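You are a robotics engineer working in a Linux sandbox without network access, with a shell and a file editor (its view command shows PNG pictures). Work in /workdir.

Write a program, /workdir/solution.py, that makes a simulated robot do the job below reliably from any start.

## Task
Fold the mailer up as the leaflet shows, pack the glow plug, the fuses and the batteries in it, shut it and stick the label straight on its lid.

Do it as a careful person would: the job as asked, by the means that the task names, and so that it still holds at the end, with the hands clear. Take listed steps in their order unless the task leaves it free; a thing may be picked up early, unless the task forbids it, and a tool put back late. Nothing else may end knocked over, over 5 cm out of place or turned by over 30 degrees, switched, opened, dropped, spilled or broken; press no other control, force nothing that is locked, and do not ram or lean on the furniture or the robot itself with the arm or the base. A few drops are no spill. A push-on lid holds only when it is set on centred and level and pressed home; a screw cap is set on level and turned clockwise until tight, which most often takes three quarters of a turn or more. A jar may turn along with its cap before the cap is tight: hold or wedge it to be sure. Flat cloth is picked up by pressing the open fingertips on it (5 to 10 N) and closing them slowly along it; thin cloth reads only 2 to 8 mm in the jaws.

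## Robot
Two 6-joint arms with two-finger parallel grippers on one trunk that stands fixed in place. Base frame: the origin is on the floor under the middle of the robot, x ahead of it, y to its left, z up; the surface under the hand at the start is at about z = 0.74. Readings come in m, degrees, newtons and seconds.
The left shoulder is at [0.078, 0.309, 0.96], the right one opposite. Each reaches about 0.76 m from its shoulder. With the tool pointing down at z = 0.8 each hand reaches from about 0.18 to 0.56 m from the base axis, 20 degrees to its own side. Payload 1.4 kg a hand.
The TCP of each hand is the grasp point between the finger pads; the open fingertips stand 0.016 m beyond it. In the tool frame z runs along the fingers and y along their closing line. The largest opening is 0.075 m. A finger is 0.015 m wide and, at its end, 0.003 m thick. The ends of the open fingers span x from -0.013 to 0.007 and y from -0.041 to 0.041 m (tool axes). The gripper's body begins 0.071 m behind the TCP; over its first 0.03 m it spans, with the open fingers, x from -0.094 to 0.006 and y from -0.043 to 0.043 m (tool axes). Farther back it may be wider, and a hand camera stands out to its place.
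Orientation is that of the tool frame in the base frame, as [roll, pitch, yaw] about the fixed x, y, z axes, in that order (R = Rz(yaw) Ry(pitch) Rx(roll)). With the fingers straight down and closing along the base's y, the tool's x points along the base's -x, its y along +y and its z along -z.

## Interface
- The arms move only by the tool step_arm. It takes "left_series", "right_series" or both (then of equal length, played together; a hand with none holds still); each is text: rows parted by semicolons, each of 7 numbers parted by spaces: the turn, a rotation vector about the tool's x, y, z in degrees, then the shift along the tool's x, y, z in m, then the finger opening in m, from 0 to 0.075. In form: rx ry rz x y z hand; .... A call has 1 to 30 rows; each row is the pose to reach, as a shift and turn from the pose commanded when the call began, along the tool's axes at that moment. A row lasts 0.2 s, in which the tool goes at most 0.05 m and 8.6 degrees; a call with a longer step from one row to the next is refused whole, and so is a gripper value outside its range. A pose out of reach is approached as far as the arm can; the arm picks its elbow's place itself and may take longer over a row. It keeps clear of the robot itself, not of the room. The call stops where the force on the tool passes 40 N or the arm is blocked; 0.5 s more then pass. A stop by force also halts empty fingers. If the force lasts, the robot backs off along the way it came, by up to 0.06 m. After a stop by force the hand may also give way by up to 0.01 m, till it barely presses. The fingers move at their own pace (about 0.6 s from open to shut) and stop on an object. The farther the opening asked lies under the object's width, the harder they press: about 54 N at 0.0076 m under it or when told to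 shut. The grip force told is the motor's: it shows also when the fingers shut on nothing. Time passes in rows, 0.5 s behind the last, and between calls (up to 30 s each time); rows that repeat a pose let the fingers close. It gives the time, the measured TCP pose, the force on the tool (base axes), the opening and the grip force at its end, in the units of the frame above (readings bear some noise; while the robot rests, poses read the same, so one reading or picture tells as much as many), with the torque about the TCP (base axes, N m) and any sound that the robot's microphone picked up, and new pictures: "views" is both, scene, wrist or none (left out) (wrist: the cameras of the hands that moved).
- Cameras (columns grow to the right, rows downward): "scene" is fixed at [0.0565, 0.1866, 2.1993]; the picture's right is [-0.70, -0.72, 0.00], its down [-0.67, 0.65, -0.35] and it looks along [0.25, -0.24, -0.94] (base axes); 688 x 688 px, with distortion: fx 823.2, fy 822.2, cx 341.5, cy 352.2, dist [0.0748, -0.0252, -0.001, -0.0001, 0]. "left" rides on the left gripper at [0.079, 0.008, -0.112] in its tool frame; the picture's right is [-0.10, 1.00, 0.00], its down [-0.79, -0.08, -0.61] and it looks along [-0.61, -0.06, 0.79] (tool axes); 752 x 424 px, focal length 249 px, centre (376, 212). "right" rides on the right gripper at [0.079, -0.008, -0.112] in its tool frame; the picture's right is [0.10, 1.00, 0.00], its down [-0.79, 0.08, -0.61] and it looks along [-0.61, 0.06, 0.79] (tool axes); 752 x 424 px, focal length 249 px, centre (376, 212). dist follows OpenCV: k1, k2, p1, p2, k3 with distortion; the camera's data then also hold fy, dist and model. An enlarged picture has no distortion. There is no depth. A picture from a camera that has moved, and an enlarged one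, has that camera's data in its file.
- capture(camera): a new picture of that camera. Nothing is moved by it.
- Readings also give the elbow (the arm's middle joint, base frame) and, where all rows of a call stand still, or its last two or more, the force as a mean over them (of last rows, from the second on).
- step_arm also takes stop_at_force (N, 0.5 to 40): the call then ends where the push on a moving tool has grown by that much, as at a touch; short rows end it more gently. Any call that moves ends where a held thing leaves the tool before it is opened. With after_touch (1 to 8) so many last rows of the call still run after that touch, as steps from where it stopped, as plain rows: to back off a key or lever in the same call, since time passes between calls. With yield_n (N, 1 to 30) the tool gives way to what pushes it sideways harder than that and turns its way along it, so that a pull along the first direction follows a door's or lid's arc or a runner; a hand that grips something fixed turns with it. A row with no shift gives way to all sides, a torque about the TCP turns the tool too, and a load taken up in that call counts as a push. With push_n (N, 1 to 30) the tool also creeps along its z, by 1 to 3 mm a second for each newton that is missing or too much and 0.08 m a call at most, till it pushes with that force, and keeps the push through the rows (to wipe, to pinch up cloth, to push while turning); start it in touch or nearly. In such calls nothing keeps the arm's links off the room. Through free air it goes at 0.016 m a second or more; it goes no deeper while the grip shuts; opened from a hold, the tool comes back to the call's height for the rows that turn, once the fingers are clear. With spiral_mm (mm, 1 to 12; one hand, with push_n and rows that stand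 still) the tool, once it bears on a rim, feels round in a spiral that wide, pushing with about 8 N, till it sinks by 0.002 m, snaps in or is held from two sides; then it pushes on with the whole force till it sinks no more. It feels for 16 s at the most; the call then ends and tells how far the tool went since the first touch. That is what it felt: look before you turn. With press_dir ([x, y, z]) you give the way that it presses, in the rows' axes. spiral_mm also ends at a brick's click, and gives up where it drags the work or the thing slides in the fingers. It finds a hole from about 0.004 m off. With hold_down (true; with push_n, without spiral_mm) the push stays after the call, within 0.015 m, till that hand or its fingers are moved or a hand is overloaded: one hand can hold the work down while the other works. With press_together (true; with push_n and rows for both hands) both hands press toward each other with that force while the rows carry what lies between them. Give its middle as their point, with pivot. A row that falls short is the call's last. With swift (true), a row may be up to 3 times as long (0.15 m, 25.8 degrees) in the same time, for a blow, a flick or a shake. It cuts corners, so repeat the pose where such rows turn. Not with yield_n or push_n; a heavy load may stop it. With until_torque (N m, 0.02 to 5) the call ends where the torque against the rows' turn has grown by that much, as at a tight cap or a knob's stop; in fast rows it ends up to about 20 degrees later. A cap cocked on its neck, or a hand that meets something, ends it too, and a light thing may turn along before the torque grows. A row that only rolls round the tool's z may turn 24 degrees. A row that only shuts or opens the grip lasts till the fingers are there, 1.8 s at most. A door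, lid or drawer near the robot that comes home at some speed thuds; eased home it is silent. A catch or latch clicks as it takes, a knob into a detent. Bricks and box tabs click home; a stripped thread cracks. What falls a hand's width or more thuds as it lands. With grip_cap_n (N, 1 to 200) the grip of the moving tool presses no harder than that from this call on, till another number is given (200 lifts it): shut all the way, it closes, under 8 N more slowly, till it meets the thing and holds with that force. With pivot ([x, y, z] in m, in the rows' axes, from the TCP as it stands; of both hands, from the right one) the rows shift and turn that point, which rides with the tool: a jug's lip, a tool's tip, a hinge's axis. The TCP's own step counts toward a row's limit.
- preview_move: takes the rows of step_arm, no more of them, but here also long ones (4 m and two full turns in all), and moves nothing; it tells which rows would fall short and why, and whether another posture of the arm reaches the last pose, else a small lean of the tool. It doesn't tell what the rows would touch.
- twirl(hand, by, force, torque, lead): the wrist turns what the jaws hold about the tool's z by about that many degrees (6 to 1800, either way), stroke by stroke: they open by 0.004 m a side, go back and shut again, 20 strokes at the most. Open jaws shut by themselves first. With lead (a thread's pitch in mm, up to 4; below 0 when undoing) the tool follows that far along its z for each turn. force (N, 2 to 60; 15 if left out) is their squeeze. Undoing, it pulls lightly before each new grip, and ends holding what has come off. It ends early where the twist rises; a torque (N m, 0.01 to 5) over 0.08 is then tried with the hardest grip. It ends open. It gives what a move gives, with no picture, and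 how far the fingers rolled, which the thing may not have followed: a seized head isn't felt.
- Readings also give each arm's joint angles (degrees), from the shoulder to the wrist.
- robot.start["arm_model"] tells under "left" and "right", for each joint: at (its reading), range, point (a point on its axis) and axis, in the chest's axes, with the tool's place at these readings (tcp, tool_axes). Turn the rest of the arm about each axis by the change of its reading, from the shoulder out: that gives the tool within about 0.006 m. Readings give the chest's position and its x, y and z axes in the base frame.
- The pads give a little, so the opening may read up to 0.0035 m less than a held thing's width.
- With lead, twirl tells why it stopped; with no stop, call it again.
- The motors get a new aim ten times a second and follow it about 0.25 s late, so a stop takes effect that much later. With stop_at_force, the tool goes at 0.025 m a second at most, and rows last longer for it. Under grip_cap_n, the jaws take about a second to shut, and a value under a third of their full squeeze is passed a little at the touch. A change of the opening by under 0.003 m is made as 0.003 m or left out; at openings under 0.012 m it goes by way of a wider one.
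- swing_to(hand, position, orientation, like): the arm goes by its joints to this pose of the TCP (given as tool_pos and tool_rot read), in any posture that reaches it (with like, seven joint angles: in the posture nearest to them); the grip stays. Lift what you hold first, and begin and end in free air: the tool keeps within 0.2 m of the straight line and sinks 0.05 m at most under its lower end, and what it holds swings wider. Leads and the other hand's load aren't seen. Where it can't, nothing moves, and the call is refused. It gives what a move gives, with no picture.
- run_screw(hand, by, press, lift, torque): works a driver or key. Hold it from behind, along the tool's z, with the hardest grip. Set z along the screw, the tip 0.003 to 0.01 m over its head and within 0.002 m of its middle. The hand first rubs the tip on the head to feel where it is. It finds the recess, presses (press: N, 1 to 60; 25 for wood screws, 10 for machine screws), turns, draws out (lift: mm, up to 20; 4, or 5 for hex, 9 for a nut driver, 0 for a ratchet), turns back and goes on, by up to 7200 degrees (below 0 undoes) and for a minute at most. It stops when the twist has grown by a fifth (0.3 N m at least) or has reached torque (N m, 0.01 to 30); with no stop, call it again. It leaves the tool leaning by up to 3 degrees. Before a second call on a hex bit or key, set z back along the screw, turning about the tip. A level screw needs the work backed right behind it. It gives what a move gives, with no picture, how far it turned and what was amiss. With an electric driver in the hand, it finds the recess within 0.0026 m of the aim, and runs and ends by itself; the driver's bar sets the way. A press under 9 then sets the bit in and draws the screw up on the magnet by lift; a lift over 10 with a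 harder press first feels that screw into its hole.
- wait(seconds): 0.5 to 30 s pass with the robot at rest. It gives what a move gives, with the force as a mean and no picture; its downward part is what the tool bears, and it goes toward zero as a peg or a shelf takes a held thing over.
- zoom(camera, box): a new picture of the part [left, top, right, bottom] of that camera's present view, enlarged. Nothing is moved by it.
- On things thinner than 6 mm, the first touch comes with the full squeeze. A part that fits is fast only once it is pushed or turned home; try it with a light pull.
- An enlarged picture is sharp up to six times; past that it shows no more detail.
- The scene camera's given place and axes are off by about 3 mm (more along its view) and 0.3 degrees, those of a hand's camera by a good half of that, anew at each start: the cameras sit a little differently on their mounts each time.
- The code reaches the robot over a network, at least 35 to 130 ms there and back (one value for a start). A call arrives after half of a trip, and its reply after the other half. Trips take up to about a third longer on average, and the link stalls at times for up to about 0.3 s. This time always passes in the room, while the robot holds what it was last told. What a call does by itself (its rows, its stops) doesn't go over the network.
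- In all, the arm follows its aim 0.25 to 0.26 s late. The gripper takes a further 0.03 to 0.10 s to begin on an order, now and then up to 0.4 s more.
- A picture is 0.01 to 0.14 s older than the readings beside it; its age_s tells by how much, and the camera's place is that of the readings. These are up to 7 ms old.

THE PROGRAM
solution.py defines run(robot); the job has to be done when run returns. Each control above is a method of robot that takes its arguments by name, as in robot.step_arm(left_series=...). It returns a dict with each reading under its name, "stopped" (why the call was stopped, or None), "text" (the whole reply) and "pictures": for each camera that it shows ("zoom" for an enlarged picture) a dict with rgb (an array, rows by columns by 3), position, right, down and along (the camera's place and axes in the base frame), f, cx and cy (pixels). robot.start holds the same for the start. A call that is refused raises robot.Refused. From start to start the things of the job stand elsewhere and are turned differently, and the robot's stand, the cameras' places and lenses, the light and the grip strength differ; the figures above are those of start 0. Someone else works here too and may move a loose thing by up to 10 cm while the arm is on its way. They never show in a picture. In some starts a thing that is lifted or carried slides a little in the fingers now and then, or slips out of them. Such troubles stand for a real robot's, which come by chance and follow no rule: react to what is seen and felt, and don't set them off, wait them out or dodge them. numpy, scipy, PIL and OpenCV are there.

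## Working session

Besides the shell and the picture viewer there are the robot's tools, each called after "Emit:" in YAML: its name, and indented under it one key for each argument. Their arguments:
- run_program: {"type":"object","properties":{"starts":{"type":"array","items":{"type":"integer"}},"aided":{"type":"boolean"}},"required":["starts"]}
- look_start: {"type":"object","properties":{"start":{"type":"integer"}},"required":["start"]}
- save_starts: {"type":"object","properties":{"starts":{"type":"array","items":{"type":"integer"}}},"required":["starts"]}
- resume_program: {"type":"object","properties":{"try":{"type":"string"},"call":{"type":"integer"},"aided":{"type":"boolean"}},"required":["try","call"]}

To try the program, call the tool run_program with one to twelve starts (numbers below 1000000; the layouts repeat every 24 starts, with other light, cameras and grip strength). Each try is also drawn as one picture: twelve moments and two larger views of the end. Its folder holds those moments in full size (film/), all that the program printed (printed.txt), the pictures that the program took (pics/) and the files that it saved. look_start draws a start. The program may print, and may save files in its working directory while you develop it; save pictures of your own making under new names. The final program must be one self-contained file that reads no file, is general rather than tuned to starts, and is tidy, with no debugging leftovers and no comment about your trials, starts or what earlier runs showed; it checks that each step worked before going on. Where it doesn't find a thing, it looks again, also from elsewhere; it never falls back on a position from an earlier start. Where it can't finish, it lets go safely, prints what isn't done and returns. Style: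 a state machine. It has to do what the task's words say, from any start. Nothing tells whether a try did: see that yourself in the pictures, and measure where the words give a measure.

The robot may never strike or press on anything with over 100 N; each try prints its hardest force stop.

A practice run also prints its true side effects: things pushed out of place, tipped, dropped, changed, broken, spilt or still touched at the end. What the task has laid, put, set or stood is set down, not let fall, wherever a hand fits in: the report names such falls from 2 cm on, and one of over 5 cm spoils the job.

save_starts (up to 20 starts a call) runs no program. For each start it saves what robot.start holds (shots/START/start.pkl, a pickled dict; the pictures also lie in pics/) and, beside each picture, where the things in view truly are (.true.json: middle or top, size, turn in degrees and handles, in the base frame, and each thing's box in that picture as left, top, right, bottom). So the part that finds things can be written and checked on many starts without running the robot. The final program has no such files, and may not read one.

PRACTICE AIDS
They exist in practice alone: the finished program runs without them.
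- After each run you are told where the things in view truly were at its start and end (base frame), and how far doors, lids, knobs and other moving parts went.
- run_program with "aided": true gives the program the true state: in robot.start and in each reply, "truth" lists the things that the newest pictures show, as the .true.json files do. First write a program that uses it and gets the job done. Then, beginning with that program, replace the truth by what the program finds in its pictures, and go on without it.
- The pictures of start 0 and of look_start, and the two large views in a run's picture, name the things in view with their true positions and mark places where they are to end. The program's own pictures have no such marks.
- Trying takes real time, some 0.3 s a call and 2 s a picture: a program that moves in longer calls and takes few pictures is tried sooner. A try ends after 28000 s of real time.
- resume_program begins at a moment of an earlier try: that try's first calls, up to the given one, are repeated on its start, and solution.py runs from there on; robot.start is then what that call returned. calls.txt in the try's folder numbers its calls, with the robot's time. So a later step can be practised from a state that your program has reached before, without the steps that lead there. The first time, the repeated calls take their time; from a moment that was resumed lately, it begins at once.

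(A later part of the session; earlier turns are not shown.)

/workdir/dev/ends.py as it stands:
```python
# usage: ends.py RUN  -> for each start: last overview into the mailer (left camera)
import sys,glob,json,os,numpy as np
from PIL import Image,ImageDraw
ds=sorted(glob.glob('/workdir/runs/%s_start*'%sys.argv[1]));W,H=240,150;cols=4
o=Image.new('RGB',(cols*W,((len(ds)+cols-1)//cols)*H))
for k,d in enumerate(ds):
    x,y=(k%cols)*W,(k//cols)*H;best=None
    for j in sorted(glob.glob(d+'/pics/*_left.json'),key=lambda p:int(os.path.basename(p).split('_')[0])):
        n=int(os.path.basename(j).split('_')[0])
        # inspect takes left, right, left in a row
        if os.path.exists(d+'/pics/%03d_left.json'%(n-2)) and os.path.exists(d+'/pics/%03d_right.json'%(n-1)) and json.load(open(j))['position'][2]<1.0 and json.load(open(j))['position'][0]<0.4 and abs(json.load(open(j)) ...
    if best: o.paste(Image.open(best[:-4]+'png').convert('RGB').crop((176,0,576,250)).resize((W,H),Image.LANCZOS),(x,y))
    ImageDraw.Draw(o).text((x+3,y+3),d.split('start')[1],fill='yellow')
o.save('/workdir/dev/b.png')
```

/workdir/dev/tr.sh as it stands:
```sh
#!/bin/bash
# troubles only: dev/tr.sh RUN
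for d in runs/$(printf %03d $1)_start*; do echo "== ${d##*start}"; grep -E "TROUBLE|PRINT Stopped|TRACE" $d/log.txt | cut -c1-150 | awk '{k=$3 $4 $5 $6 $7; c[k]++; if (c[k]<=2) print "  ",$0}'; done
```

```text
truly, at the start (base frame, m): mailer middle [0.466, 0.059, 0.741], turned -142.0 degrees; glow plug middle [0.559, 0.439, 0.749], turned 87.0 degrees; mailer inside top [0.468, 0.056, 0.743], turned -142.0 degrees; fuses middle [0.54, 0.306, 0.748], turned -128.0 degrees; batteries middle [0.387, 0.372, 0.748], turned 42.0 degrees; label middle [0.485, -0.282, 0.815], turned -83.0 degrees; mailer right inner wall middle [0.319, -0.057, 0.741], turned to 0.0 degrees (shut 90.0, open 0.0); mailer right wall top middle [0.344, -0.037, 0.741], turned to 0.0 degrees (shut 90.0, open 0.0); mailer right front ear middle [0.323, 0.054, 0.741], turned to -0.0 degrees (shut 90.0, open 0.0); mailer right outer wall middle [0.37, -0.017, 0.741], turned to -0.0 degrees (shut 90.0, open 0.0); mailer right back ear middle [0.428, -0.078, 0.741], turned to 0.0 degrees (shut 90.0, open 0.0); mailer front wall middle [0.413, 0.126, 0.741], turned to 0.0 degrees (shut 90.0, open 0.0); mailer right lid wing middle [0.491, -0.138, 0.741], turned to 0.0 degrees (shut 90.0, open 0.0); mailer back wall middle [0.519, -0.008, 0.741], turned to -0.0 degrees (shut 90.0, open 0.0); mailer lid middle [0.571, -0.073, 0.741], turned to -0.0 degrees (shut 90.0, open 0.0); mailer left front ear middle [0.503, 0.197, 0.741], turned to -0.0 degrees (shut 90.0, open 0.0)
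truly, at the end (base frame, m): label middle [0.415, -0.002, 0.799], turned -89.0 degrees; mailer right wall top middle [0.412, -0.097, 0.8], turned to 80.5 degrees (shut 90.0, open 0.0); mailer left wall top middle [0.411, 0.083, 0.799], turned to 92.8 degrees (shut 90.0, open 0.0); label feeder middle [0.526, -0.277, 0.777], turned -83.0 degrees; mailer right outer wall middle [0.412, -0.1, 0.771], turned to 89.6 degrees (shut 90.0, open 0.0); mailer left outer wall middle [0.411, 0.087, 0.771], turned to 89.5 degrees (shut 90.0, open 0.0); mailer right inner wall middle [0.412, -0.093, 0.772], turned to 98.7 degrees (shut 90.0, open 0.0); mailer left inner wall middle [0.411, 0.08, 0.771], turned to 86.5 degrees (shut 90.0, open 0.0); mailer left lid wing middle [0.412, 0.072, 0.776], turned to 99.1 degrees (shut 90.0, open 0.0); mailer front wall middle [0.355, -0.007, 0.77], turned to 89.4 degrees (shut 90.0, open 0.0); mailer tuck flap middle [0.358, -0.007, 0.769], turned to 88.0 degrees (shut 90.0, open 0.0); mailer lid middle [0.412, -0.007, 0.797], turned to 91.5 degrees (shut 90.0, open 0.0); mailer back wall middle [0.468, -0.006, 0.771], turned to 90.9 degrees (shut 90.0, open 0.0)
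truly, parts that move: mailer right inner wall turns from 90 (shut) to 0 (open) degrees: 0 at the start, -1.6 to 107.1 on the way, 98.7 at the end; mailer right wall top turns from 90 (shut) to 0 (open) degrees: 0 at the start, 0 to 99.4 on the way, 80.5 at the end; mailer right front ear turns from 90 (shut) to 0 (open) degrees: -0 at the start, -9.3 to 154.4 on the way, 89.5 at the end; mailer right outer wall turns from 90 (shut) to 0 (open) degrees: -0 at the start, -0 to 90.5 on the way, 89.6 at the end; mailer right back ear turns from 90 (shut) to 0 (open) degrees: 0 at the start, 0 to 141 on the way, 89.5 at the end; mailer front wall turns from 90 (shut) to 0 (open) degrees: 0 at the start, 0 to 139.3 on the way, 89.4 at the end; mailer right lid wing turns from 90 (shut) to 0 (open) degrees: 0 at the start, 0 to 172 on the way, 99.9 at the end; mailer back wall turns from 90 (shut) to 0 (open) degrees: -0 at the start, -0.1 to 132.2 on the way, 90.9 at the end

start 1042: the program ran to its end; ended at 1400 s after 949 calls; force stops 0; side effects: none; picture: runs/143_start1042/film.png
truly, at the start (base frame, m): mailer middle [0.536, 0.057, 0.741], turned 133.0 degrees; glow plug middle [0.309, 0.243, 0.749], turned 146.0 degrees; mailer inside top [0.533, 0.054, 0.743], turned 133.0 degrees; fuses middle [0.671, 0.287, 0.748], turned 74.0 degrees; batteries middle [0.519, 0.287, 0.748], turned 74.0 degrees; label middle [0.327, -0.368, 0.815], turned -99.0 degrees; mailer right inner wall middle [0.408, 0.194, 0.741], turned to 0.0 degrees (shut 90.0, open 0.0); mailer right wall top middle [0.43, 0.17, 0.741], turned to 0.0 degrees (shut 90.0, open 0.0); mailer right outer wall middle [0.452, 0.147, 0.741], turned to -0.0 degrees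 (shut 90.0, open 0.0); mailer right back ear middle [0.396, 0.084, 0.741], turned to 0.0 degrees (shut 90.0, open 0.0); mailer tuck flap middle [0.353, -0.113, 0.741], turned to -0.0 degrees (shut 90.0, open 0.0); mailer right front ear middle [0.519, 0.199, 0.741], turned to -0.0 degrees (shut 90.0, open 0.0); mailer right lid wing middle [0.341, 0.016, 0.741], turned to 0.0 degrees (shut 90.0, open 0.0); mailer lid middle [0.412, -0.058, 0.741], turned to -0.0 degrees (shut 90.0, open 0.0); mailer back wall middle [0.473, -0.001, 0.741], turned to -0.0 degrees (shut 90.0, open 0.0); mailer left lid wing middle [0.482, -0.135, 0.741], turned to 0.0 degrees (shut 90.0, open 0.0)
truly, at the end (base frame, m): label middle [0.413, -0.004, 0.799], turned -90.0 degrees; label feeder middle [0.368, -0.375, 0.777], turned -99.0 degrees; mailer right wall top middle [0.413, -0.092, 0.8], turned to 80.1 degrees (shut 90.0, open 0.0); mailer left wall top middle [0.413, 0.088, 0.8], turned to 81.0 degrees (shut 90.0, open 0.0); mailer right outer wall middle [0.413, -0.096, 0.771], turned to 89.6 degrees (shut 90.0, open 0.0); mailer left outer wall middle [0.413, 0.091, 0.771], turned to 89.6 degrees (shut 90.0, open 0.0); mailer right inner wall middle [0.413, -0.089, 0.772], turned to 99.1 degrees (shut 90.0, open 0.0); mailer left inner wall middle [0.413, 0.084, 0.772], turned to 98.2 degrees (shut 90.0, open 0.0); mailer right lid wing middle [0.414, -0.081, 0.776], turned to 99.0 degrees (shut 90.0, open 0.0); mailer front wall middle [0.357, -0.002, 0.77], turned to 89.4 degrees (shut 90.0, open 0.0); mailer tuck flap middle [0.36, -0.002, 0.769], turned to 88.0 degrees (shut 90.0, open 0.0); mailer lid middle [0.414, -0.002, 0.797], turned to 91.5 degrees (shut 90.0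, open 0.0); mailer back wall middle [0.469, -0.002, 0.771], turned to 90.9 degrees (shut 90.0, open 0.0)
truly, parts that move: mailer right inner wall turns from 90 (shut) to 0 (open) degrees: 0 at the start, -1.1 to 110.4 on the way, 99.1 at the end; mailer right wall top turns from 90 (shut) to 0 (open) degrees: 0 at the start, -0.1 to 99.7 on the way, 80.1 at the end; mailer right outer wall turns from 90 (shut) to 0 (open) degrees: -0 at the start, -0 to 90.4 on the way, 89.6 at the end; mailer right back ear turns from 90 (shut) to 0 (open) degrees: 0 at the start, 0 to 150.3 on the way, 89.5 at the end; mailer tuck flap turns from 90 (shut) to 0 (open) degrees: -0 at the start, -0 to 116.4 on the way, 88 at the end; mailer right front ear turns from 90 (shut) to 0 (open) degrees: -0 at the start, -9.4 to 144.8 on the way, 89.5 at the end; mailer right lid wing turns from 90 (shut) to 0 (open) degrees: 0 at the start, 0 to 172 on the way, 99 at the end; mailer lid turns from 90 (shut) to 0 (open) degrees: -0 at the start, -13.4 to 91.5 on the way, 91.5 at the end

start 1043: the program ran to its end; ended at 1457 s after 963 calls; force stops 0; side effects: none; picture: runs/143_start1043/film.png
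truly, at the start (base frame, m): mailer middle [0.456, 0.106, 0.741], turned -151.0 degrees; glow plug middle [0.379, 0.293, 0.749], turned 85.0 degrees; mailer inside top [0.458, 0.103, 0.743], turned -151.0 degrees; fuses middle [0.295, 0.378, 0.748], turned 121.0 degrees; batteries middle [0.543, 0.336, 0.748], turned 151.0 degrees; label middle [0.394, -0.347, 0.815], turned -105.0 degrees; mailer right inner wall middle [0.293, 0.016, 0.741], turned to 0.0 degrees (shut 90.0, open 0.0); mailer right wall top middle [0.321, 0.032, 0.741], turned to 0.0 degrees (shut 90.0, open 0.0); mailer right outer wall middle [0.349, 0.047, 0.741], turned to -0.0 degrees (shut 90.0, open 0.0); mailer right back ear middle [0.396, -0.023, 0.741], turned to 0.0 degrees (shut 90.0, open 0.0); mailer right front ear middle [0.315, 0.125, 0.741], turned to -0.0 degrees (shut 90.0, open 0.0); mailer right lid wing middle [0.448, -0.093, 0.741], turned to 0.0 degrees (shut 90.0, open 0.0); mailer front wall middle [0.415, 0.181, 0.741], turned to 0.0 degrees (shut 90.0, open 0.0); mailer left front ear middle [0.516, 0.235, 0.741], turned to -0.0 degrees (shut 90.0, open 0.0); mailer back wall middle [0.498, 0.031, 0.741], turned to -0.0 degrees (shut 90.0, open 0.0); mailer lid middle [0.538, -0.042, 0.741], turned to -0.0 degrees (shut 90.0, open 0.0)
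truly, at the end (base frame, m): mailer middle [0.434, -0.026, 0.741], turned -89.0 degrees; label middle [0.438, -0.026, 0.799], turned -87.0 degrees; label feeder middle [0.433, -0.357, 0.777], turned -105.0 degrees; mailer left wall top middle [0.434, 0.064, 0.8], turned to 81.0 degrees (shut 90.0, open 0.0); mailer right wall top middle [0.435, -0.116, 0.8], turned to 81.7 degrees (shut 90.0, open 0.0); mailer left outer wall middle [0.433, 0.067, 0.771], turned to 89.6 degrees (shut 90.0, open 0.0); mailer right outer wall middle [0.435, -0.12, 0.771], turned to 89.6 degrees (shut 90.0, open 0.0); mailer left inner wall middle [0.434, 0.06, 0.772], turned to 98.2 degrees (shut 90.0, open 0.0); mailer right inner wall middle [0.435, -0.112, 0.772], turned to 97.5 degrees (shut 90.0, open 0.0); mailer front wall middle [0.378, -0.027, 0.77], turned to 89.4 degrees (shut 90.0, open 0.0); mailer tuck flap middle [0.381, -0.027, 0.769], turned to 88.0 degrees (shut 90.0, open 0.0); mailer lid middle [0.435, -0.026, 0.797], turned to 91.5 degrees (shut 90.0, open 0.0); mailer back wall middle [0.49, -0.025, 0.771], turned to 90.9 degrees (shut 90.0, open 0.0)
truly, parts that move: mailer right inner wall turns from 90 (shut) to 0 (open) degrees: 0 at the start, -0.9 to 110.2 on the way, 97.5 at the end; mailer right wall top turns from 90 (shut) to 0 (open) degrees: 0 at the start, 0 to 98.6 on the way, 81.7 at the end; mailer right outer wall turns from 90 (shut) to 0 (open) degrees: -0 at the start, -0 to 90.5 on the way, 89.6 at the end; mailer right back ear turns from 90 (shut) to 0 (open) degrees: 0 at the start, 0 to 144.1 on the way, 89.5 at the end; mailer right front ear turns from 90 (shut) to 0 (open) degrees: -0 at the start, -7.6 to 153 on the way, 89.5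 at the end; mailer right lid wing turns from 90 (shut) to 0 (open) degrees: 0 at the start, 0 to 172 on the way, 99.9 at the end; mailer front wall turns from 90 (shut) to 0 (open) degrees: 0 at the start, 0 to 138.5 on the way, 89.4 at the end; mailer left front ear turns from 90 (shut) to 0 (open) degrees: -0 at the start, -7.6 to 156 on the way, 89.5 at the end
```

```bash
cd /workdir; cp solution.py /tmp/solution_143dev.py; rm -rf /tmp/src_143; cp -r src /tmp/src_143; bash dev/tr.sh 143; wc -c runs/143_*/printed.txt; python3 dev/ends.py 143; grep -n "stop" runs/143_start1032/calls.txt | head; grep -n "stop" runs/143_start1033/calls.txt | head
```

```text
== 1032
    37.3 TROUBLE move_carton Trouble('stopped in row 16 (left hand): the force on the tool passed its limit at 40 N (the readings are from after the stop
   717.4 TROUBLE fold_ears Trouble('the fingers did not get behind the left front ear') 
== 1033
   300.9 TROUBLE raise_walls Trouble('stopped in row 8 (left hand): the force on the tool passed its limit at 40 N (the readings are from after the stop)
== 1034
== 1035
    37.9 TROUBLE move_carton Trouble('the fingers missed the fuses') 
== 1036
== 1037
== 1038
== 1039
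   996.8 TROUBLE move_carton Trouble('stopped in row 19 (left hand): the arm was blocked; the commanded pose is now the measured one') 
== 1040
== 1041
   1023.0 TROUBLE pack Trouble('the fingers missed the glow plug') 
== 1042
== 1043
0 runs/143_start1032/printed.txt
0 runs/143_start1033/printed.txt
0 runs/143_start1034/printed.txt
0 runs/143_start1035/printed.txt
0 runs/143_start1036/printed.txt
0 runs/143_start1037/printed.txt
0 runs/143_start1038/printed.txt
0 runs/143_start1039/printed.txt
0 runs/143_start1040/printed.txt
0 runs/143_start1041/printed.txt
0 runs/143_start1042/printed.txt
0 runs/143_start1043/printed.txt
0 total
```

View /workdir/dev/b.png

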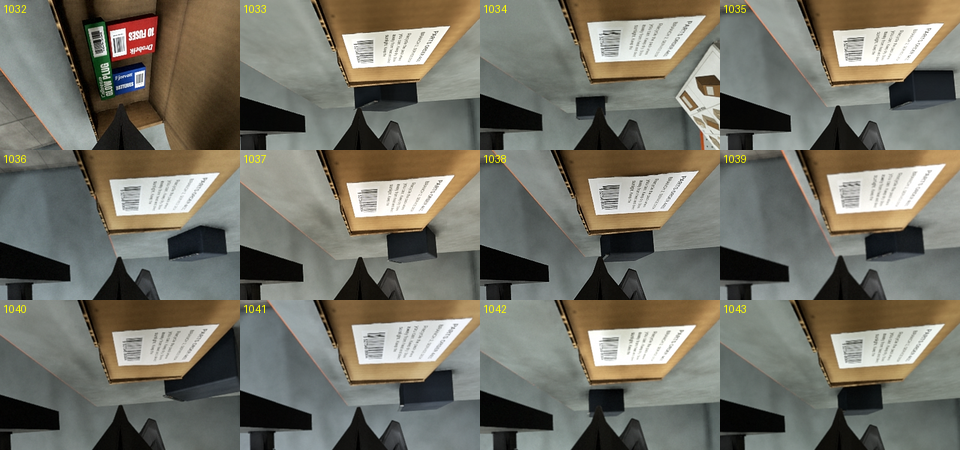

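```bash
cd /workdir && head -40 runs/143_start1032/log.txt | cut -c1-220; echo ......; grep -n "TROUBLE" runs/143_start1033/log.txt; awk '$1>270 && $1<330' runs/143_start1033/log.txt | cut -c1-220; echo .....; awk '$1>960 && $1<1030' runs/143_start1039/log.txt | cut -c1-220
```

```text
  0.0   see1 s ok 537/22 d-1,-1,1
  0.0   see2 lr ok 644/30 d-10,8,1
  0.0   spot glow plug scene None
  0.0   spot fuses scene (array([419.6,  75.9,   8. ]), 117)
  0.0   spot batteries scene (array([544.9, 235. ,   8.2]), 123)
  0.0   spot label scene (array([ 445.7, -470.2,   75.7]), -60)
  8.6   see3 lr ok 562/17 d2,4,0
  8.6 -- survey > lay_plan | @481,-128,-124 c8
  8.6   spot glow plug scene (array([436.4, 192. ,   9.4]), -45)
 13.9 site [405.  80.] 0.0 [('fl', 42, 32), ('fr', 42, 32), ('ba', 131, 32), ('fr', 139, 32)]
 13.9 site [420.  40.] -90.0 [('RB', 150, 59), ('RF', 150, 38), ('LB', 150, 39), ('LF', 150, 38), ('Rou', 17, 98), ('Lou', 17, 98), ('Rou', 70, 96), ('Rou', 250, 73), ('Lou', 70, 94), ('Lou', 250, 73)]
 13.9 -- lay_plan | @481,-128,-124 c12
 13.9 drag glow plug [436.4 192. ] [497. 456.] 308 
 13.9 lift fuses [419.6  75.9] [519. 434.] 696
 13.9 drag batteries [544.9 235. ] [541. 412.] 198 
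 23.4   spot batteries left (array([533.6, 245.5,   3.9]), 125)
 33.4 landed (array([-1.7,  0.4, -5.1]), array([1.5, 0. , 7.7]))
 37.3 STOPPED stopped in row 16 (left hand): the force on the tool passed its limit at 40 N (the readings are from after the stop); the commanded pose is now the measured one
 37.3 TROUBLE move_carton Trouble('stopped in row 16 (left hand): the force on the tool passed its limit at 40 N (the readings are from after the stop); the commanded pose is now the measured one') 
 37.3 -- move_carton > recover | @481,-128,-124 c27
 46.7 RESYNC left 1.0 [-10.1  -2.8  -2.7]
 48.6 RESYNC right 1.0 [-1.2  0.4 -0.8]
 50.5   see4 lr ok 791/21 d-1,-0,0
 50.5   spot glow plug scene (array([436.4, 192.4,   9.3]), -45)
 50.5   spot fuses scene (array([419.9,  77.8,   8. ]), 117)
 50.5   spot batteries scene (array([543. , 346.8,   8.1]), 122)
 50.5 -- recover | @480,-129,-124 c40
 50.5 drag glow plug [436.4 192.4] [453. 500.] 330 
 50.5 lift fuses [419.9  77.8] [497. 434.] 713
 50.5 drag batteries [543.  346.8] [541. 412.] 88 
 59.5   spot batteries left (array([526.5, 357.5,   3.5]), 123)
 67.7 landed (array([-2.3,  0.2, -6.9]), array([-0.9,  0.2,  9.1]))
 69.8 hauling lag [10] l [-488.2 -276.6   11.7] aim [-483.9 -267.9   17.6] F [ 5.9 -0.3  7.9] |  
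 71.0 hauling lag [8] l [-487.3 -275.5   11.7] aim [-479.7 -259.2   17.6] F [ 4.5 -3.4  8.5] |  
 72.3 dragged [522.9 427.2   3.5] 11.5
 76.5   spot batteries left (array([521.9, 427.5,   5.4]), 122)
 76.5 -- move_carton | @480,-129,-124 c59
 76.5 drag glow plug [436.4 192.4] [409. 522.] 352 
 76.5 lift fuses [419.9  77.8] [365. 478.] 783
 83.8   spot glow plug left (array([422.8, 199.8,   7.7]), 136)
......
85:300.9 TROUBLE raise_walls Trouble('stopped in row 8 (left hand): the force on the tool passed its limit at 40 N (the readings are from after the stop); the commanded pose is now the measured one') 
279.5 prise l [-38.9 -83.1   1.8] aim [-35.  -82.3   1.4] F [ 2.  -2.3 20.1] w 65.3 |  
287.7 prised l [-38.  -69.8  16.8] aim [-38.9 -76.7  23.2] F [ 1.3 -1.8 13.5] w 43.2 |  
294.0 prise l [-37.1 -85.3   2.4] aim [-35.  -82.3   1.4] F [-3.3  0.5 16.7] w 62.4 |  
300.9 STOPPED stopped in row 8 (left hand): the force on the tool passed its limit at 40 N (the readings are from after the stop); the commanded pose is now the measured one
300.9 TROUBLE raise_walls Trouble('stopped in row 8 (left hand): the force on the tool passed its limit at 40 N (the readings are from after the stop); the commanded pose is now the measured one') 
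300.9 -- raise_walls > recover | @388,121,3 c202
312.7 RESYNC left 1.0 [-5.9 -3.4 12.7]
314.6 RESYNC right 1.0 [-1.6 -0.  -2.7]
316.4   see16 lr ok 1024/27 d1,8,-0 fr=11()
316.4   spot glow plug scene (array([562. , 412.2,   9.9]), -39)
316.4   spot fuses scene (array([507.1, 530.4,   8.2]), 71)
316.4   spot batteries scene None
316.4   spot batteries left (array([351.2, 489.6,   7.5]), 58)
316.4 -- recover | fr=11 @388,129,3 c217
324.4   see17 lr ok 643/29 d-0,0,0
328.7 hold r [ -0.8 -34.8   4.9] aim [  0.  -35.    5.1] F [-0.2 -5.  21. ] |  
.....
962.1 hauling lag [2] l [150.  -57.3  33.8] aim [149.6 -55.3  32.8] F [-3.5 -3.8  1.6] w 2.7 |  
966.5   see69 lr ok 492/36 d0,3,0 fl=20()
966.5 -- move_mailer | @418,-8,-90 c634
976.1   spot glow plug scene (array([735.3, 393.5,   9.7]), 35)
976.1   spot fuses scene (array([525.2, 533.6,   8.3]), 46)
976.1   spot batteries scene (array([519.4, 408.1,   8. ]), 125)
976.1 -- pack > move_carton | @418,-8,-90 c640
976.1 drag glow plug [735.3 393.5] [563. 302.] 220 
985.5   spot glow plug left (array([735.9, 388.1,   5.9]), 33)
991.5 landed (array([-1.4, -0.4, -4.1]), array([-4.8,  0.2, 11.8]))
996.8 STOPPED stopped in row 19 (left hand): the arm was blocked; the commanded pose is now the measured one
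996.8 TROUBLE move_carton Trouble('stopped in row 19 (left hand): the arm was blocked; the commanded pose is now the measured one') 
996.8 -- move_carton > recover | @418,-8,-90 c652
1009.5 RESYNC left 1.0 [ 0.1 -1.1  1.4]
1011.3 RESYNC right 1.0 [-1.  -0.3 -1.7]
1013.1   see70 lr ok 737/76 d5,-2,-0
1013.1 -- recover > check_packing | @423,-9,-90 c665
1021.2   see71 lr ok 461/26 d1,-0,-0
1021.2 inside [np.False_, np.False_, np.False_]
1021.2 -- check_packing | @424,-10,-90 c670
```

```bash
cd /workdir && cat src/45_goods.py
```

```text
# ---------------------------------------------------------------- handling the cartons and the label

GENTLE = 12     # the grip on a carton
OVERVIEW = pose([0, -25, 95], attitude(180, (180, 12), (-90, 16)))
LABEL_POINTS = np.array([(x, 0, z) for x in (-35, 0, 35) for z in (35, 65)])      # on the label in the fingers
PLACES_TO_SEARCH = [(470, 300), (290, 230), (290, 470), (480, 500), (660, 380), (620, 140)]      # on a hand's own side
# The ways to hold the label: on which side of the hand its camera is, and how far the hand leans across and along the label.
STYLES = [(camera, lean, tilt) for tilt in (56, 45, 35) for camera in (180, 0) for lean in (0, 20, -20, 40, -40)]


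def peeling(style):
    """The hand's poses and openings, in the label's frame, stage by stage.

    It looks at the label twice, gets one finger under its free end, lifts that, shuts on it and peels it off.
    """
    def lower_finger_at(tip, opening):
        return pose(tip + across * opening / 2, R), opening

    camera, lean, tilt = style
    R = attitude(camera, (0, lean), (-90, tilt))
    down, across = np.array([0, sin(tilt), -cos(tilt)]), np.array([0, cos(tilt), sin(tilt)])
    grasp, under = np.array([0, -28, 1]), [0, -42, 0] + 17 * down
    return [[(pose(grasp + UP * up - R[:, 2] * back, R), 54)] for back, up in ((40, 42), (28, 9))] + [
        [lower_finger_at(under - 11 * across, 54)],
        [lower_finger_at(under, 54)] + [lower_finger_at(grasp, opening) for opening in (54, 44, 34, 24, 14)],
        [(pose(grasp + v, R), 0) for v in ([0, 0, 0], [0, 0, 15], [0, -8, 35], [0, -30, 62], [0, -42, 100])]]


def laying(style):
    """The poses that lay the label on the lid, far end first. It bends askew over fingertips that lean."""
    camera, lean, _ = style
    return [flat_pose(0, 0, lean * abs(lean) / 400)
            @ pose([0, 39.5 - 67 * cos(slope), LID + 1 + 67 * sin(slope)], attitude(camera, (0, lean), (-90, tilt)))
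            for slope, tilt in ((49, 45), (35, 48), (20, 50), (4, 52))]


def on_label(x, y):
    return standing(attitude(180, (180, 50)), x, y, LID)


def stood_off(T):
    """The pose from which a hand's camera has a good view of what it is to grasp in this one."""
    return shifted(T, UP * 30 - T[:3, 2] * 55)


BESIDE_LABEL = standing(leaning(25, 30, 1), 70, 0, LID)
LABEL_HOLD, STROKE_START, STROKE_END = on_label(-5, 31.5), on_label(3, 32), on_label(3, -36)


def labelling(style):
    """Poses that the hands pass to lay the label and stroke it down, each with its hand's sign."""
    first, *_, last = laying(style)
    return ([(1, T) for T in (shifted(first, UP * 45), first, last, BESIDE_LABEL)]
            + [(-1, T) for T in (STROKE_START, STROKE_END, shifted(STROKE_START, UP * 60))])


class Packer(Worker):
    """Handles the cartons, with the left hand, and the label, with the right one. Their poses are in the base frame."""

    def __init__(self, robot):
        super().__init__(robot)
        self.load = None        # the carton in the left hand, and the hand's pose for setting it on the table

    def spot(self, thing, picture):
        """Notes where a picture just taken shows a thing, and tells whether it does."""
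        C = self.mailer.camera(picture)
        T = thing.sight(picture, C)
        LOG('  spot', thing.name, picture.camera, None if T is None else (T[:3, 3], round(bearing(T[:3, 0]))))
        if T is None or not (180 < T[0, 3] < 850 and abs(T[1, 3]) < 680) or picture.camera != 'scene' and gap(C, T)[0] > 600:
            return False
        thing.T = T @ flat_pose(0, 0, 180) if thing is not self.label and thing.T is not None and T[:3, 0] @ thing.T[:3, 0] < 0 else T
        return True

    def viewpoint(self, arm, place):
        """A free pose from which a hand's camera has this place in the middle of its view, or None."""
        home = bearing(arm.points[0] - place)
        for lean, camera in product((0, 15, 30, 45), (0, 50, -50)):
            R = attitude(home + camera, (home, lean))
            T = pose(place - R[:, 2] * 180, R)
            if arm.posture(T) is not None and self.clearance(arm, [T]) > 25:
                return T
        return None

    def find(self, *things):
        """Seeks things from where the cameras are, and then searches for those that do not show."""
        for camera in ('scene',) + HANDS:
            if things:
                picture = self.rig.picture(camera)
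                things = [thing for thing in things if not self.spot(thing, picture)]
        for thing in things:
            self.search(thing)

    def search(self, thing):
        """Takes a hand's camera over the place where a thing was last seen, and then all over the table, until it shows."""
        arm = self.right if thing is self.label else self.left
        places = [] if thing.T is None else [thing.T[:3, 3]]
        for place in places + [np.array([x, y * arm.side, thing.height]) for x, y in PLACES_TO_SEARCH]:
            if (T := self.viewpoint(arm, place)) is not None:
                self.go((arm, T), height=120)
                if any(self.spot(thing, self.rig.picture(camera)) for camera in (arm.name, 'scene')):
                    return
        raise Trouble('the %s cannot be found' % thing.name)

    def close_in(self, arm, thing, T, opening, height=100):
        """Takes a hand to a pose near a thing and looks at it from there. Tells whether it lies where it was thought to.

        What twice shows only from further off is taken to lie where it shows from there.
        """
        before = thing.T
        self.go((arm, T), height=height)
        self.rig.play(Path(arm).grip(opening).dwell(3 if opening else 1))
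        thing.overlooked = 0 if self.spot(thing, self.rig.picture(arm.name)) else thing.overlooked + 1
        if thing.overlooked % 3:
            self.rig.play(self.up(arm, height))
            self.search(thing)
            return False
        return gap(before, thing.T)[0] < 35 and gap(before, thing.T)[1] < 15

    def dragging(self, carton, way):
        """The poses in which shut fingers can drag a carton along a way, or None."""
        arm = self.left
        home = bearing(arm.points[0] - way[0][:3, 3])
        for lean in (15, 0, 30, 42, 54):
            for camera in (0, 50, -50, 95, -95):
                R = attitude(home + camera, (home, lean))
                poses = [standing(R, *T[:2, 3], carton.size[2]) for T in way]
                keys = [raised(poses[0], 80), *poses[::3], poses[-1], raised(poses[-1], 80)]
                if (all(arm.posture(T) is not None and shelf_distance(arm.body(T)) > 30 for T in keys)
                        and self.clearance(arm, keys, UPPER_POINTS, carton) > 14):
                    return poses
        return None

    def drag(self, carton, poses):
        """Slides a carton over the table with a fingertip that passes these poses."""
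        arm, before = self.left, carton.T
        if not self.close_in(arm, carton, raised(poses[0], 75), 0):
            return
        poses = [shifted(T, (carton.T - before)[:3, 3] * [1, 1, 0]) for T in poses]
        self.land((arm, poses))
        start = arm.true_pose()
        self.haul((arm, poses), down=DRAG)
        carton.T = shifted(carton.T, (arm.true_pose() - start)[:3, 3] * [1, 1, 0])
        LOG('dragged', carton.T[:3, 3], arm.true_pose()[2, 3])
        self.lift_off(arm)
        if not self.spot(carton, self.rig.picture(arm.name)):
            self.find(carton)

    def carton_grasp(self, carton, *places):
        """The best grasp, in its own frame, on a carton in all of these poses; or None if there is none."""
        arm, found = self.left, []
        fingers = np.vstack([finger_points(carton.size[1] + 22)[::3], HAND_POINTS])
        for lean in carton.leans:
            for camera in (0, 180):
                G = standing(attitude(camera, (camera, lean)), 0, 0, 4 - carton.height)
                poses = [shifted(T @ G, UP * z) for T in places for z in (0, 40, 90)] + [stood_off(places[0] @ G)]
                if all(arm.posture(step) is not None for step in poses):
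                    found.append((min(self.clearance(arm, poses, fingers, carton), 14), -len(found), G))
        return max(found)[2] if found and max(found)[0] > 6 else None

    def pick(self, carton, G, rest):
        """Takes hold of a carton. rest is the pose in which it is to be set down if it does not go into the mailer."""
        arm, width = self.left, carton.size[1]
        if not self.close_in(arm, carton, stood_off(carton.T @ G), width + 24):
            return
        T = carton.T @ G
        for z in (22, 0):
            self.rig.play(Path(arm).to(shifted(T, UP * z), rows=3))
            self.rig.settle(arm, shifted(T, UP * z), 2)
        self.rig.play(Path(arm).grip(0).dwell(6), grip_cap_n=GENTLE)
        LOG('gripped', carton.name, arm.width, apply(inv(carton.T), arm.true_pose()[:3, 3]))
        if abs(arm.width - width + 1) > 5:
            raise Trouble('the fingers missed the %s' % carton.name)
        arm.shape = np.vstack([HAND_POINTS, apply(inv(G), carton.corners)])
        self.load, carton.T = (carton, rest @ G), None

    def unload(self, T):
        """Lowers the carton in the hand the last of the way to a pose, and opens the fingers."""
        arm, (carton, _) = self.left, self.load
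        self.rig.play(Path(arm).to(T, step=8).by(NO_FORCE, force=-UP * 1.5).dwell(), loaded=True)
        REP('set', arm)
        self.rig.play(Path(arm).to(arm.true_pose()).grip(carton.size[1] + 7).dwell(2))
        self.load, arm.shape = None, HAND_POINTS

    def put_back(self):
        """Sets the carton in the hand down on the table: at its place, or where there is room near it."""
        arm = self.left
        places = [shifted(self.load[1], [x, y, 0]) for y in (0, 60, 120) for x in (0, -60, 60) if y + self.load[1][1, 3] < 530]
        places = [T for T in places if all(arm.posture(shifted(T, UP * z)) is not None for z in (0, 40))]
        T = max(places or [self.load[1]], key=lambda T: min(10, self.clearance(arm, [T, shifted(T, UP * 40)])))
        self.go((arm, shifted(T, UP * 40)), height=48, loaded=True)
        self.unload(T)
        self.rig.play(self.up(arm, 90))

    def set_in(self):
        """Sets the carton in the hand down at its place in the mailer."""
        arm, (carton, _) = self.left, self.load
        upper = np.vstack([finger_points(carton.size[1] + 6)[400:], UPPER_POINTS])

        def over(T, z):
            return shifted(T, [0, -max(0, z - 26) / 3, z])

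        berths = [shifted(T, UP * (CARD + 1 - (arm.shape @ T[2, :3]).min())) for T in carton.berths()]
        T = max(berths, key=lambda T: min(7, self.clearance(arm, [self.at(over(T, z)) for z in range(0, 81, 10)], upper)))
        self.approach(90, (arm, over(T, 80)), loaded=True)
        for z in (62, 26):
            self.rig.play(Path(arm).to(self.at(over(T, z)), step=12), loaded=True)
            self.rig.settle(arm, self.at(over(T, z)), 2.5, 2)
        self.unload(self.at(T))
        self.rig.play(Path(arm).to(self.at(over(T, 26)), step=13).to(self.at(over(T, 85))))

    def inspect(self):
        """Looks into the mailer, notes which cartons are in it, and tells the pose of the front one if it shows well."""
        self.approach(0, (self.left, OVERVIEW))
        picture = self.rig.picture('left')
        C = inv(self.mailer.M) @ self.mailer.camera(picture)
        for carton in self.cartons:
            carton.packed = carton.shows_inside(picture, C)
        LOG('inside', [carton.packed for carton in self.cartons])
        return self.cartons[0].sight(picture, pose(-UP * CARD) @ C)

    def nudge(self, T):
        """Pushes the carton that has this pose in the mailer towards the front wall."""
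        arm, x, y = self.left, np.clip(T[0, 3], -15, 15), min(T[1, 3] + 21, 22)
        behind = standing(attitude(180, (180, 12), (-90, np.interp(y, [0, 18], [20, 28]))), x, y, CARD + 4)
        pushed = standing(attitude(180, (180, 12), (-90, 13)), x, -15, CARD + 4)
        self.rig.play(Path(arm).to(self.at(shifted(behind, [0, -14, 70]))).to(self.at(shifted(behind, UP * 28)), step=14))
        self.rig.settle(arm, self.at(shifted(behind, UP * 28)), 2)
        self.rig.play(Path(arm).to(self.at(behind), step=8).dwell().to(self.at(pushed), step=6))
        self.rig.settle(arm, self.at(pushed), 3, 2)
        REP('pushed', arm)
        self.rig.play(Path(arm).by(self.way([0, 7, 0])).by(UP * 25).to(self.at(OVERVIEW)))

    def by_label(self, stage, step):
        """The right hand's path through a stage of peeling."""
        path = Path(self.right)
        for T, opening in stage:
            path.grip(opening).to(self.label.T @ T, step=step)
        return path

    def face_label(self, style):
        """Takes the open hand close to the label's free end. Tells whether the label lies where it was thought to."""
        far, near, *_ = peeling(style)
        if not self.close_in(self.right, self.label, self.label.T @ far[0][0], far[0][1], 150):
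            return False
        self.rig.play(self.by_label(near, 12))
        self.spot(self.label, self.rig.picture('right'))
        return True

    def peel(self, style):
        """Takes the label by its free end and peels it off the feeder."""
        arm, (*_, astride, taking, lifting) = self.right, peeling(style)
        arm.shape = np.vstack([HAND_POINTS, LABEL_POINTS])
        self.rig.play(self.by_label(astride, 12))
        self.rig.settle(arm, self.label.T @ astride[0][0], 2)
        LOG(dev_snap('astride'))
        self.rig.play(self.by_label(taking, 5), grip_cap_n=200)
        LOG(dev_snap('taken'))
        self.rig.play(self.by_label(lifting[:1], 4).dwell(3))
        LOG(dev_snap('shut'))
        self.rig.play(self.by_label(lifting[1:], 8))
        LOG('peeled', arm.width, dev_snap('peeled'))

    def label_left_behind(self, style):
        """Whether the label still shows on the feeder, from where peeling ends."""
        T = self.label.T @ peeling(style)[-1][-1][0]
        if gap(self.right.true_pose(), T)[0] > 25:
            self.go((self.right, T), height=150)
        picture = self.rig.picture('right')
        return Label(on_feeder=False).sight(picture, self.mailer.camera(picture)) is not None

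    def lay(self, style):
        """Lays the label in the fingers on the lid, and lets it go while the other hand holds it down."""
        arm, holder, poses = self.right, self.left, laying(style)
        self.rig.play(self.up(arm, 160))
        self.approach(0, (arm, shifted(poses[0], UP * 45)), (holder, shifted(on_label(-100, 45), UP * 60)))
        self.rig.play(Path(arm).to(self.at(shifted(poses[0], UP * 8)), rows=3))
        self.rig.settle(arm, self.at(shifted(poses[0], UP * 8)))
        for T in poses:
            self.rig.play(Path(arm).to(self.at(T), step=6))
        REP('laid', arm)
        self.rig.play(Path(holder).to(self.at(shifted(LABEL_HOLD, UP * 25))))
        self.hold(holder, LABEL_HOLD, 6)
        across = arm.true_pose()[:3, 1]
        path = Path(arm).grip(16).by(8 * across * np.sign(across[2]), rows=2).dwell(2)
        self.rig.play(path.by(self.way([0, -30, 0]), step=6).by(self.way([30, -20, 40])))
        arm.shape = HAND_POINTS

    def smooth(self):
        """Strokes the label down from end to end, while the other hand holds the mailer."""
        arm, holder = self.left, self.right
        self.rig.play(self.up(arm, 85))
        self.approach(85, (arm, STROKE_START), (holder, BESIDE_LABEL))
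        self.hold(holder, BESIDE_LABEL, 16)
        self.hold(arm, STROKE_START, 7)
        self.rig.play(Path(arm).to(self.at(STROKE_END), self.way([0, -0.5, -7]), step=10).dwell())
        REP('wiped', arm)
        self.withdraw(120, arm, holder)

    def label_on_lid(self):
        """The label's pose in the mailer's frame as the cameras show it on the lid, or None."""
        for camera in HANDS + ('scene',):
            picture = self.rig.picture(camera)
            T = Label(LID, on_feeder=False).sight(picture, inv(self.mailer.M) @ self.mailer.camera(picture))
            LOG('  on lid', camera, None if T is None else (T[:3, 3], bearing(T[:3, 0])))
            if T is not None and np.linalg.norm(T[:2, 3]) < 90:
                return T
        return None
```

```bash
cd /workdir && cat src/60_job.py
```

```text
# ---------------------------------------------------------------- the job

class GiveUp(Exception):
    """A step has failed too often."""


class Job(Planner):
    """The state machine. Each state does one thing and names the next state; take_stock goes by what has been seen."""

    def __init__(self, robot):
        super().__init__(robot)
        self.attempts = Counter()
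        self.wanted = None          # the course on which the mailer is to be moved
        self.leeway = 1             # scales how far the mailer may lie from where it is wanted
        self.cramped = False        # whether the hands have found no room to turn it
        self.blocking = None        # the cartons to be moved, and the zone that they are to leave
        self.inspected = False
        self.packing = False        # whether a carton in the hand is on its way into the mailer
        self.label_state = 'on the feeder'

    def run(self):
        state = 'survey'
        try:
            while state != 'done':
                state = self.step(state)
        except GiveUp as reason:
            print('Stopped:', reason)
            self.leave()
        for _, work in self.undone():
            print('Not done:', work)

    def step(self, state):
        try:
            return getattr(self, state)()
        except (Trouble, ValueError, self.rig.robot.Refused) as trouble:
            LOG('TROUBLE', state, repr(trouble), __import__('traceback').format_exc() if isinstance(trouble, ValueError) else '')
            self.leeway = 0.4 if isinstance(trouble, OutOfReach) else self.leeway
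            self.attempt('trouble in ' + state, 8, str(trouble))
            return 'recover'

    def attempt(self, name, limit, reason='it does not succeed'):
        """Counts an attempt at something, and tells how many went before."""
        self.attempts[name] += 1
        if self.attempts[name] > limit:
            raise GiveUp('%s: %s' % (name, reason))
        return self.attempts[name] - 1

    def undone(self):
        """The states whose work is not done, in their order, each with its work."""
        angles, shut = self.angles, self.angles['lid'] > 80
        steps = [('raise_walls', 'raising the front and the back wall', wall_move(angles, self.side, self.front_enough)),
                 ('fold_ears', 'folding the ears in', ear_move(angles)),
                 ('seat_tabs', 'pressing the tabs home', self.unseated()),
                 ('roll_sides', 'rolling the side walls in', side_move(angles)),
                 ('pack', 'packing the goods', not all(carton.packed for carton in self.cartons)),
                 ('fold_wings', 'folding the wings of the lid', not shut and wing_move(angles, self.wings_enough)),
                 ('fold_flap', 'folding the tuck flap', not shut and angles['flap'] < 42),
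                 ('shut_lid', 'shutting the lid', not shut),
                 ('peel_label', 'peeling the label off', self.label_state == 'on the feeder'),
                 ('check_label', 'peeling the label off', self.label_state == 'touched'),
                 ('lay_label', 'laying the label on the lid', self.label_state not in ('on the lid', 'stuck')),
                 ('smooth_label', 'sticking the label down straight', self.label_state != 'stuck')]
        return [(state, work) for state, work, pending in steps if pending]

    def unseated(self):
        return [sign for sign in SIDES if rolled(self.angles, sign) and self.tabs[sign] < 2]

    def take_stock(self):
        if self.load:
            return 'set_carton_in' if self.packing and self.lies_at(CLOSING_PLACE, 50, 14) else 'put_carton_back'
        return (self.undone() + [('finish', '')])[0][0]

    # -------- getting ready

    def survey(self):
        pictures = {name: Picture(data, name, self.rig.arms.get(name)) for name, data in self.rig.robot.start['pictures'].items()}
        self.mailer.place(450, 0, 0)
        self.mailer.place(*self.mailer.search(pictures['scene'], (450, 0, 0), 200, 180), 6, 3)
        self.mailer.observe(pictures['scene'])
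        self.mailer.observe(pictures['left'], pictures['right'])
        for thing in self.things:
            self.spot(thing, pictures['scene'])
        for arm in self.hand.values():
            self.rig.swing_to(arm, arm.posture(pose([330, 250 * arm.side, 170], attitude(150 * arm.side))))
        self.look()
        return 'lay_plan'

    def lay_plan(self):
        missing = [thing for thing in self.things if thing.T is None]
        if missing:
            self.find(*missing)
            self.park(self.left, self.right)
        self.plan()
        return 'take_stock'

    def head_for(self, goal, X=None):
        """The state that brings the mailer nearer to a goal, or clears the way there and the points X of cartons."""
        self.wanted = self.course(self.mailer.M, goal, self.angles)
        zone = card_points(self.angles, self.wanted).reshape(-1, 3)
        return self.clear(zone if X is None else np.vstack([zone, X])) or 'move_mailer'

    def clear(self, zone):
        """The state that clears a zone of cartons, or None if there are none in it."""
        self.blocking = self.in_the_way(zone), zone
        return 'move_carton' if self.blocking[0] else None

    def move_carton(self):
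        self.attempt('moving the cartons', 24)
        (cartons, zone), self.packing = self.blocking, False
        later = np.vstack([zone] + [X for name, (_, X) in self.sites.items() if name not in self.attempts and not self.inspected])
        _, action = min([self.way_out(carton, zone, later) for carton in cartons], key=lambda way: way[0])
        if action is None:
            raise Trouble('the %s cannot be moved' % cartons[0].name)
        if self.right.true_pose()[1, 3] > -150:
            self.park(self.right)
        action()
        return 'take_stock'

    def move_mailer(self):
        self.attempt('moving the mailer', 28)
        LOG('move', self.wanted[0][:2, 3], bearing(self.wanted[0][:3, 0]), '->', self.wanted[-1][:2, 3], bearing(self.wanted[-1][:3, 0]))
        course = self.wanted
        self.leeway = max(self.leeway, 1) + 0.25 if len(course) < 4 else 1
        if len(course) < 2:
            return 'take_stock'
        turns = [gap(A, B)[1] > 0.1 for A, B in zip(course, course[1:])]
        leg = course[:(turns + [not turns[0]]).index(not turns[0]) + 1]
        if has_handle(self.angles):
            self.steer(course)
        elif turns[0]:
            self.cramped = not self.swivel(leg)
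        else:
            self.slide(leg)
        return 'take_stock'

    def lies_at(self, goal, distance, angle):
        """Whether the mailer lies within these bounds of a goal. Small corrections widen them, and a lack of reach narrows them."""
        return (gap(self.mailer.M, goal) < np.array([distance, angle]) * self.leeway).all()

    def make_room(self, move):
        """The state that makes room for a move, or None if it can be made where the mailer lies."""
        if move.name not in self.sites:
            return 'lay_plan'
        M, (goal, swept) = self.mailer.M, self.sites[move.name]
        if self.cramped:
            goal, _ = self.site([move], [pose([x, y, 0], M[:3, :3]) for x in (385, 405, 425) for y in range(-80, 201, 20)], M)
            self.sites[move.name], self.cramped = (goal, swept), False
        if self.margin(goal, move.keys) < 3 and self.attempt('planning ' + move.name, np.inf) < 1:
            return 'lay_plan'
        needed = 0 if self.lies_at(goal, 12, 5) else ENOUGH / min(self.leeway, 1)
        if self.lies_at(goal, 6, 4) or self.lies_at(goal, np.inf, 13) and self.margin(M, move.keys) > needed:
            return self.clear(self.swept(M, move.keys, self.angles))
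        return self.head_for(goal, self.swept(goal, move.keys, self.angles))

    def make_ready_to_close(self):
        """The state that brings the mailer to where it is packed and shut, or None if it is there."""
        return None if self.lies_at(CLOSING_PLACE, 20, 7) or self.angles['lid'] > 25 else self.head_for(CLOSING_PLACE)

    def make_ready_to_label(self, style, place):
        """The state that brings the mailer to its place for the label, or None if it is there. It is turned between the arms."""
        M = self.mailer.M
        if self.lies_at(place, 20, 5) and self.margin(M, labelling(style)) > 0:
            return None
        return self.head_for(pose(CLOSING_PLACE[:3, 3], place[:3, :3]) if gap(M, place)[1] > 4 else place)

    # -------- folding

    def make(self, move):
        if state := self.make_room(move):
            return state
        before = self.attempt(move.name, 5)
        if isinstance(move.bend, Roll):
            self.roll(move)
        elif isinstance(move.bend, Prise):
            self.prise(move, (0, 12, -12)[before % 3])
        else:
            self.fold(move)
        return self.check(move)

    def check(self, move):
        """Takes a second look at a crease that is not clearly seen, or heard, to stay where a move was to leave it."""
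        crease = move.bend.crease
        silent = isinstance(move.bend, Roll) and not self.tabs[move.sign]
        if silent or abs(self.angles[crease] - move.bend.outcome(move.goal)[crease]) > 14 or self.mailer.doubt[crease] > 5:
            self.review(crease)
        return 'take_stock'

    def raise_walls(self):
        move = wall_move(self.angles, self.side, self.front_enough)
        if move.bend.crease == 'front' and self.attempts[move.name] > 2:
            self.front_enough = 55
        return self.make(move)

    def fold_ears(self):
        self.front_enough = 45      # handling the mailer lets the wall sag
        return self.make(ear_move(self.angles))

    def roll_sides(self):
        return self.make(side_move(self.angles))

    def seat_tabs(self):
        """Tabs that have not been heard to click are pressed home. If they stay silent throughout, they were home."""
        sign = self.unseated()[0]
        before = self.attempt('the tabs on the ' + SIDES[sign], 9)
        if before == 3:
            self.relock(self.hand[sign], sign)
        else:
            self.seat(self.hand[sign], sign, (0, -26, 10)[before % 3])
        if before >= 6 and rolled(self.angles, sign):
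            self.tabs[sign] = 2
            self.count_tabs(sign)
        return 'take_stock'

    # -------- packing

    def pack(self):
        if state := self.make_ready_to_close():
            return state
        loose = [carton for carton in self.cartons if not carton.packed]
        if not self.inspected or any(carton.T is None for carton in loose):
            self.park(self.left)
            self.go((self.right, self.at(shifted(on_wall(1), [60, -10, 90]))))
            self.find(*loose)
            self.inspected = True
        next_ones = loose[:1] if loose[0].in_front else loose
        for carton in next_ones:
            G = self.carton_grasp(carton, carton.T)
            if G is not None:
                self.attempt('picking up the ' + carton.name, 8)
                self.packing = True
                self.pick(carton, G, carton.T)
                return 'take_stock'
        self.blocking = next_ones, card_points(self.angles, [self.mailer.M])[0]
        return 'move_carton'

    def set_carton_in(self):
        self.set_in()
        return 'check_packing'

    def put_carton_back(self):
        carton = self.load[0]
        self.put_back()
        self.find(carton)
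        return 'take_stock'

    def check_packing(self):
        T = self.inspect()
        alone = not any(carton.packed for carton in self.cartons[1:])
        if T is not None and self.cartons[0].packed and alone and T[1, 3] > -24 and self.attempt('making room inside', 9) < 3:
            self.nudge(T)
            return 'check_packing'
        for carton in self.cartons:
            carton.T = None if carton.packed else carton.T
        return 'take_stock'

    # -------- shutting and labelling

    def fold_wings(self):
        if state := self.make_ready_to_close():
            return state
        move = wing_move(self.angles, self.wings_enough)
        if self.attempt(move.name, 7) % 2:
            self.wings_enough -= 3
        self.fold(move)
        return self.check(move)

    def fold_flap(self):
        if state := self.make_ready_to_close():
            return state
        self.attempt('folding the flap', 4)
        self.review('flap')
        self.crease_flap(self.right, self.left, 1)
        return 'take_stock'

    def shut_lid(self):
        if state := self.make_ready_to_close():
            return state
        self.attempt('shutting the lid', 4)
        self.tuck(self.right, self.left, 1)
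        return 'take_stock'

    def peel_label(self):
        style, place = self.label_plan(STYLES, -83)
        if state := self.make_ready_to_label(style, place):
            return state
        self.attempt('peeling the label', 6)
        self.styles.append(style)
        self.park(self.left)
        if self.face_label(style):
            self.label_state = 'touched'
            self.peel(style)
        return 'take_stock'

    def check_label(self):
        """A label that has gone from the feeder is in the fingers, even if peeling was broken off."""
        if self.label_left_behind(self.styles[-1]):
            self.label_state, self.right.shape = 'on the feeder', HAND_POINTS
        else:
            self.label_state = 'in the hand'
        return 'take_stock'

    def lay_label(self):
        style = self.styles[-1]
        if self.margin(self.mailer.M, labelling(style)[:3]) < 0:
            return self.head_for(self.label_plan([style])[1])
        self.attempt('laying the label', 3)
        self.lay(style)
        self.label_state = 'on the lid'
        return 'take_stock'

    def smooth_label(self):
        self.attempt('smoothing the label', 2, 'it is not seen to lie straight on the lid')
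        self.smooth()
        T = self.label_on_lid()
        if T is not None and abs(wrap(bearing(T[:3, 0]), 180)) < 10:
            self.label_state = 'stuck'
        return 'take_stock'

    def finish(self):
        self.park(self.left, self.right)
        self.look()
        return 'take_stock' if self.undone() else 'done'

    # -------- when something has gone wrong

    def let_go(self, arm):
        """A hand that carries nothing eases off, opens if it grips the card, and backs away along its fingers."""
        path = Path(arm).to(arm.true_pose(), rows=2, within=np.inf)
        if arm.width > 1:
            path.grip(max(arm.opening, arm.width + 20)).dwell(3)
        back = np.clip(230 - path.pose[2, 3], 0, 85)
        self.rig.play(path.by(back * (UP / 4 - path.pose[:3, 2]), within=np.inf), grip_cap_n=200)
        self.rig.play(self.up(arm, 110))

    def recover(self):
        """Gets the hands clear and looks at everything afresh."""
        if self.load:
            self.rig.play(Path(self.left).grip(0).dwell(5), grip_cap_n=GENTLE)
            if self.left.width < 5:
                self.load, self.left.shape = None, HAND_POINTS
        busy = [self.left] * bool(self.load) + [self.right] * (self.label_state == 'in the hand')
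        for arm in self.hand.values():
            if arm not in busy:
                self.let_go(arm)
        self.mailer.disturb(10, 4)
        self.review(*[name for name in WALLS + ('lid', 'flap') if self.angles['back'] > 8])
        if not self.sites:
            return 'lay_plan'
        if self.load:
            return 'take_stock'
        if self.inspected and not all(carton.packed for carton in self.cartons):
            self.inspected = False
            return 'check_packing'
        self.find(*[carton for carton in self.cartons if not carton.packed])
        return 'take_stock'

    def leave(self):
        """Sets down what is held, and takes the hands away."""
        try:
            if self.load:
                self.put_back()
            for arm in self.hand.values():
                self.let_go(arm)
            self.park(self.left, self.right)
        except (Trouble, ValueError, self.rig.robot.Refused) as trouble:
            print('The hands are not clear:', trouble)


def run(robot):
    Job(robot).run()
```

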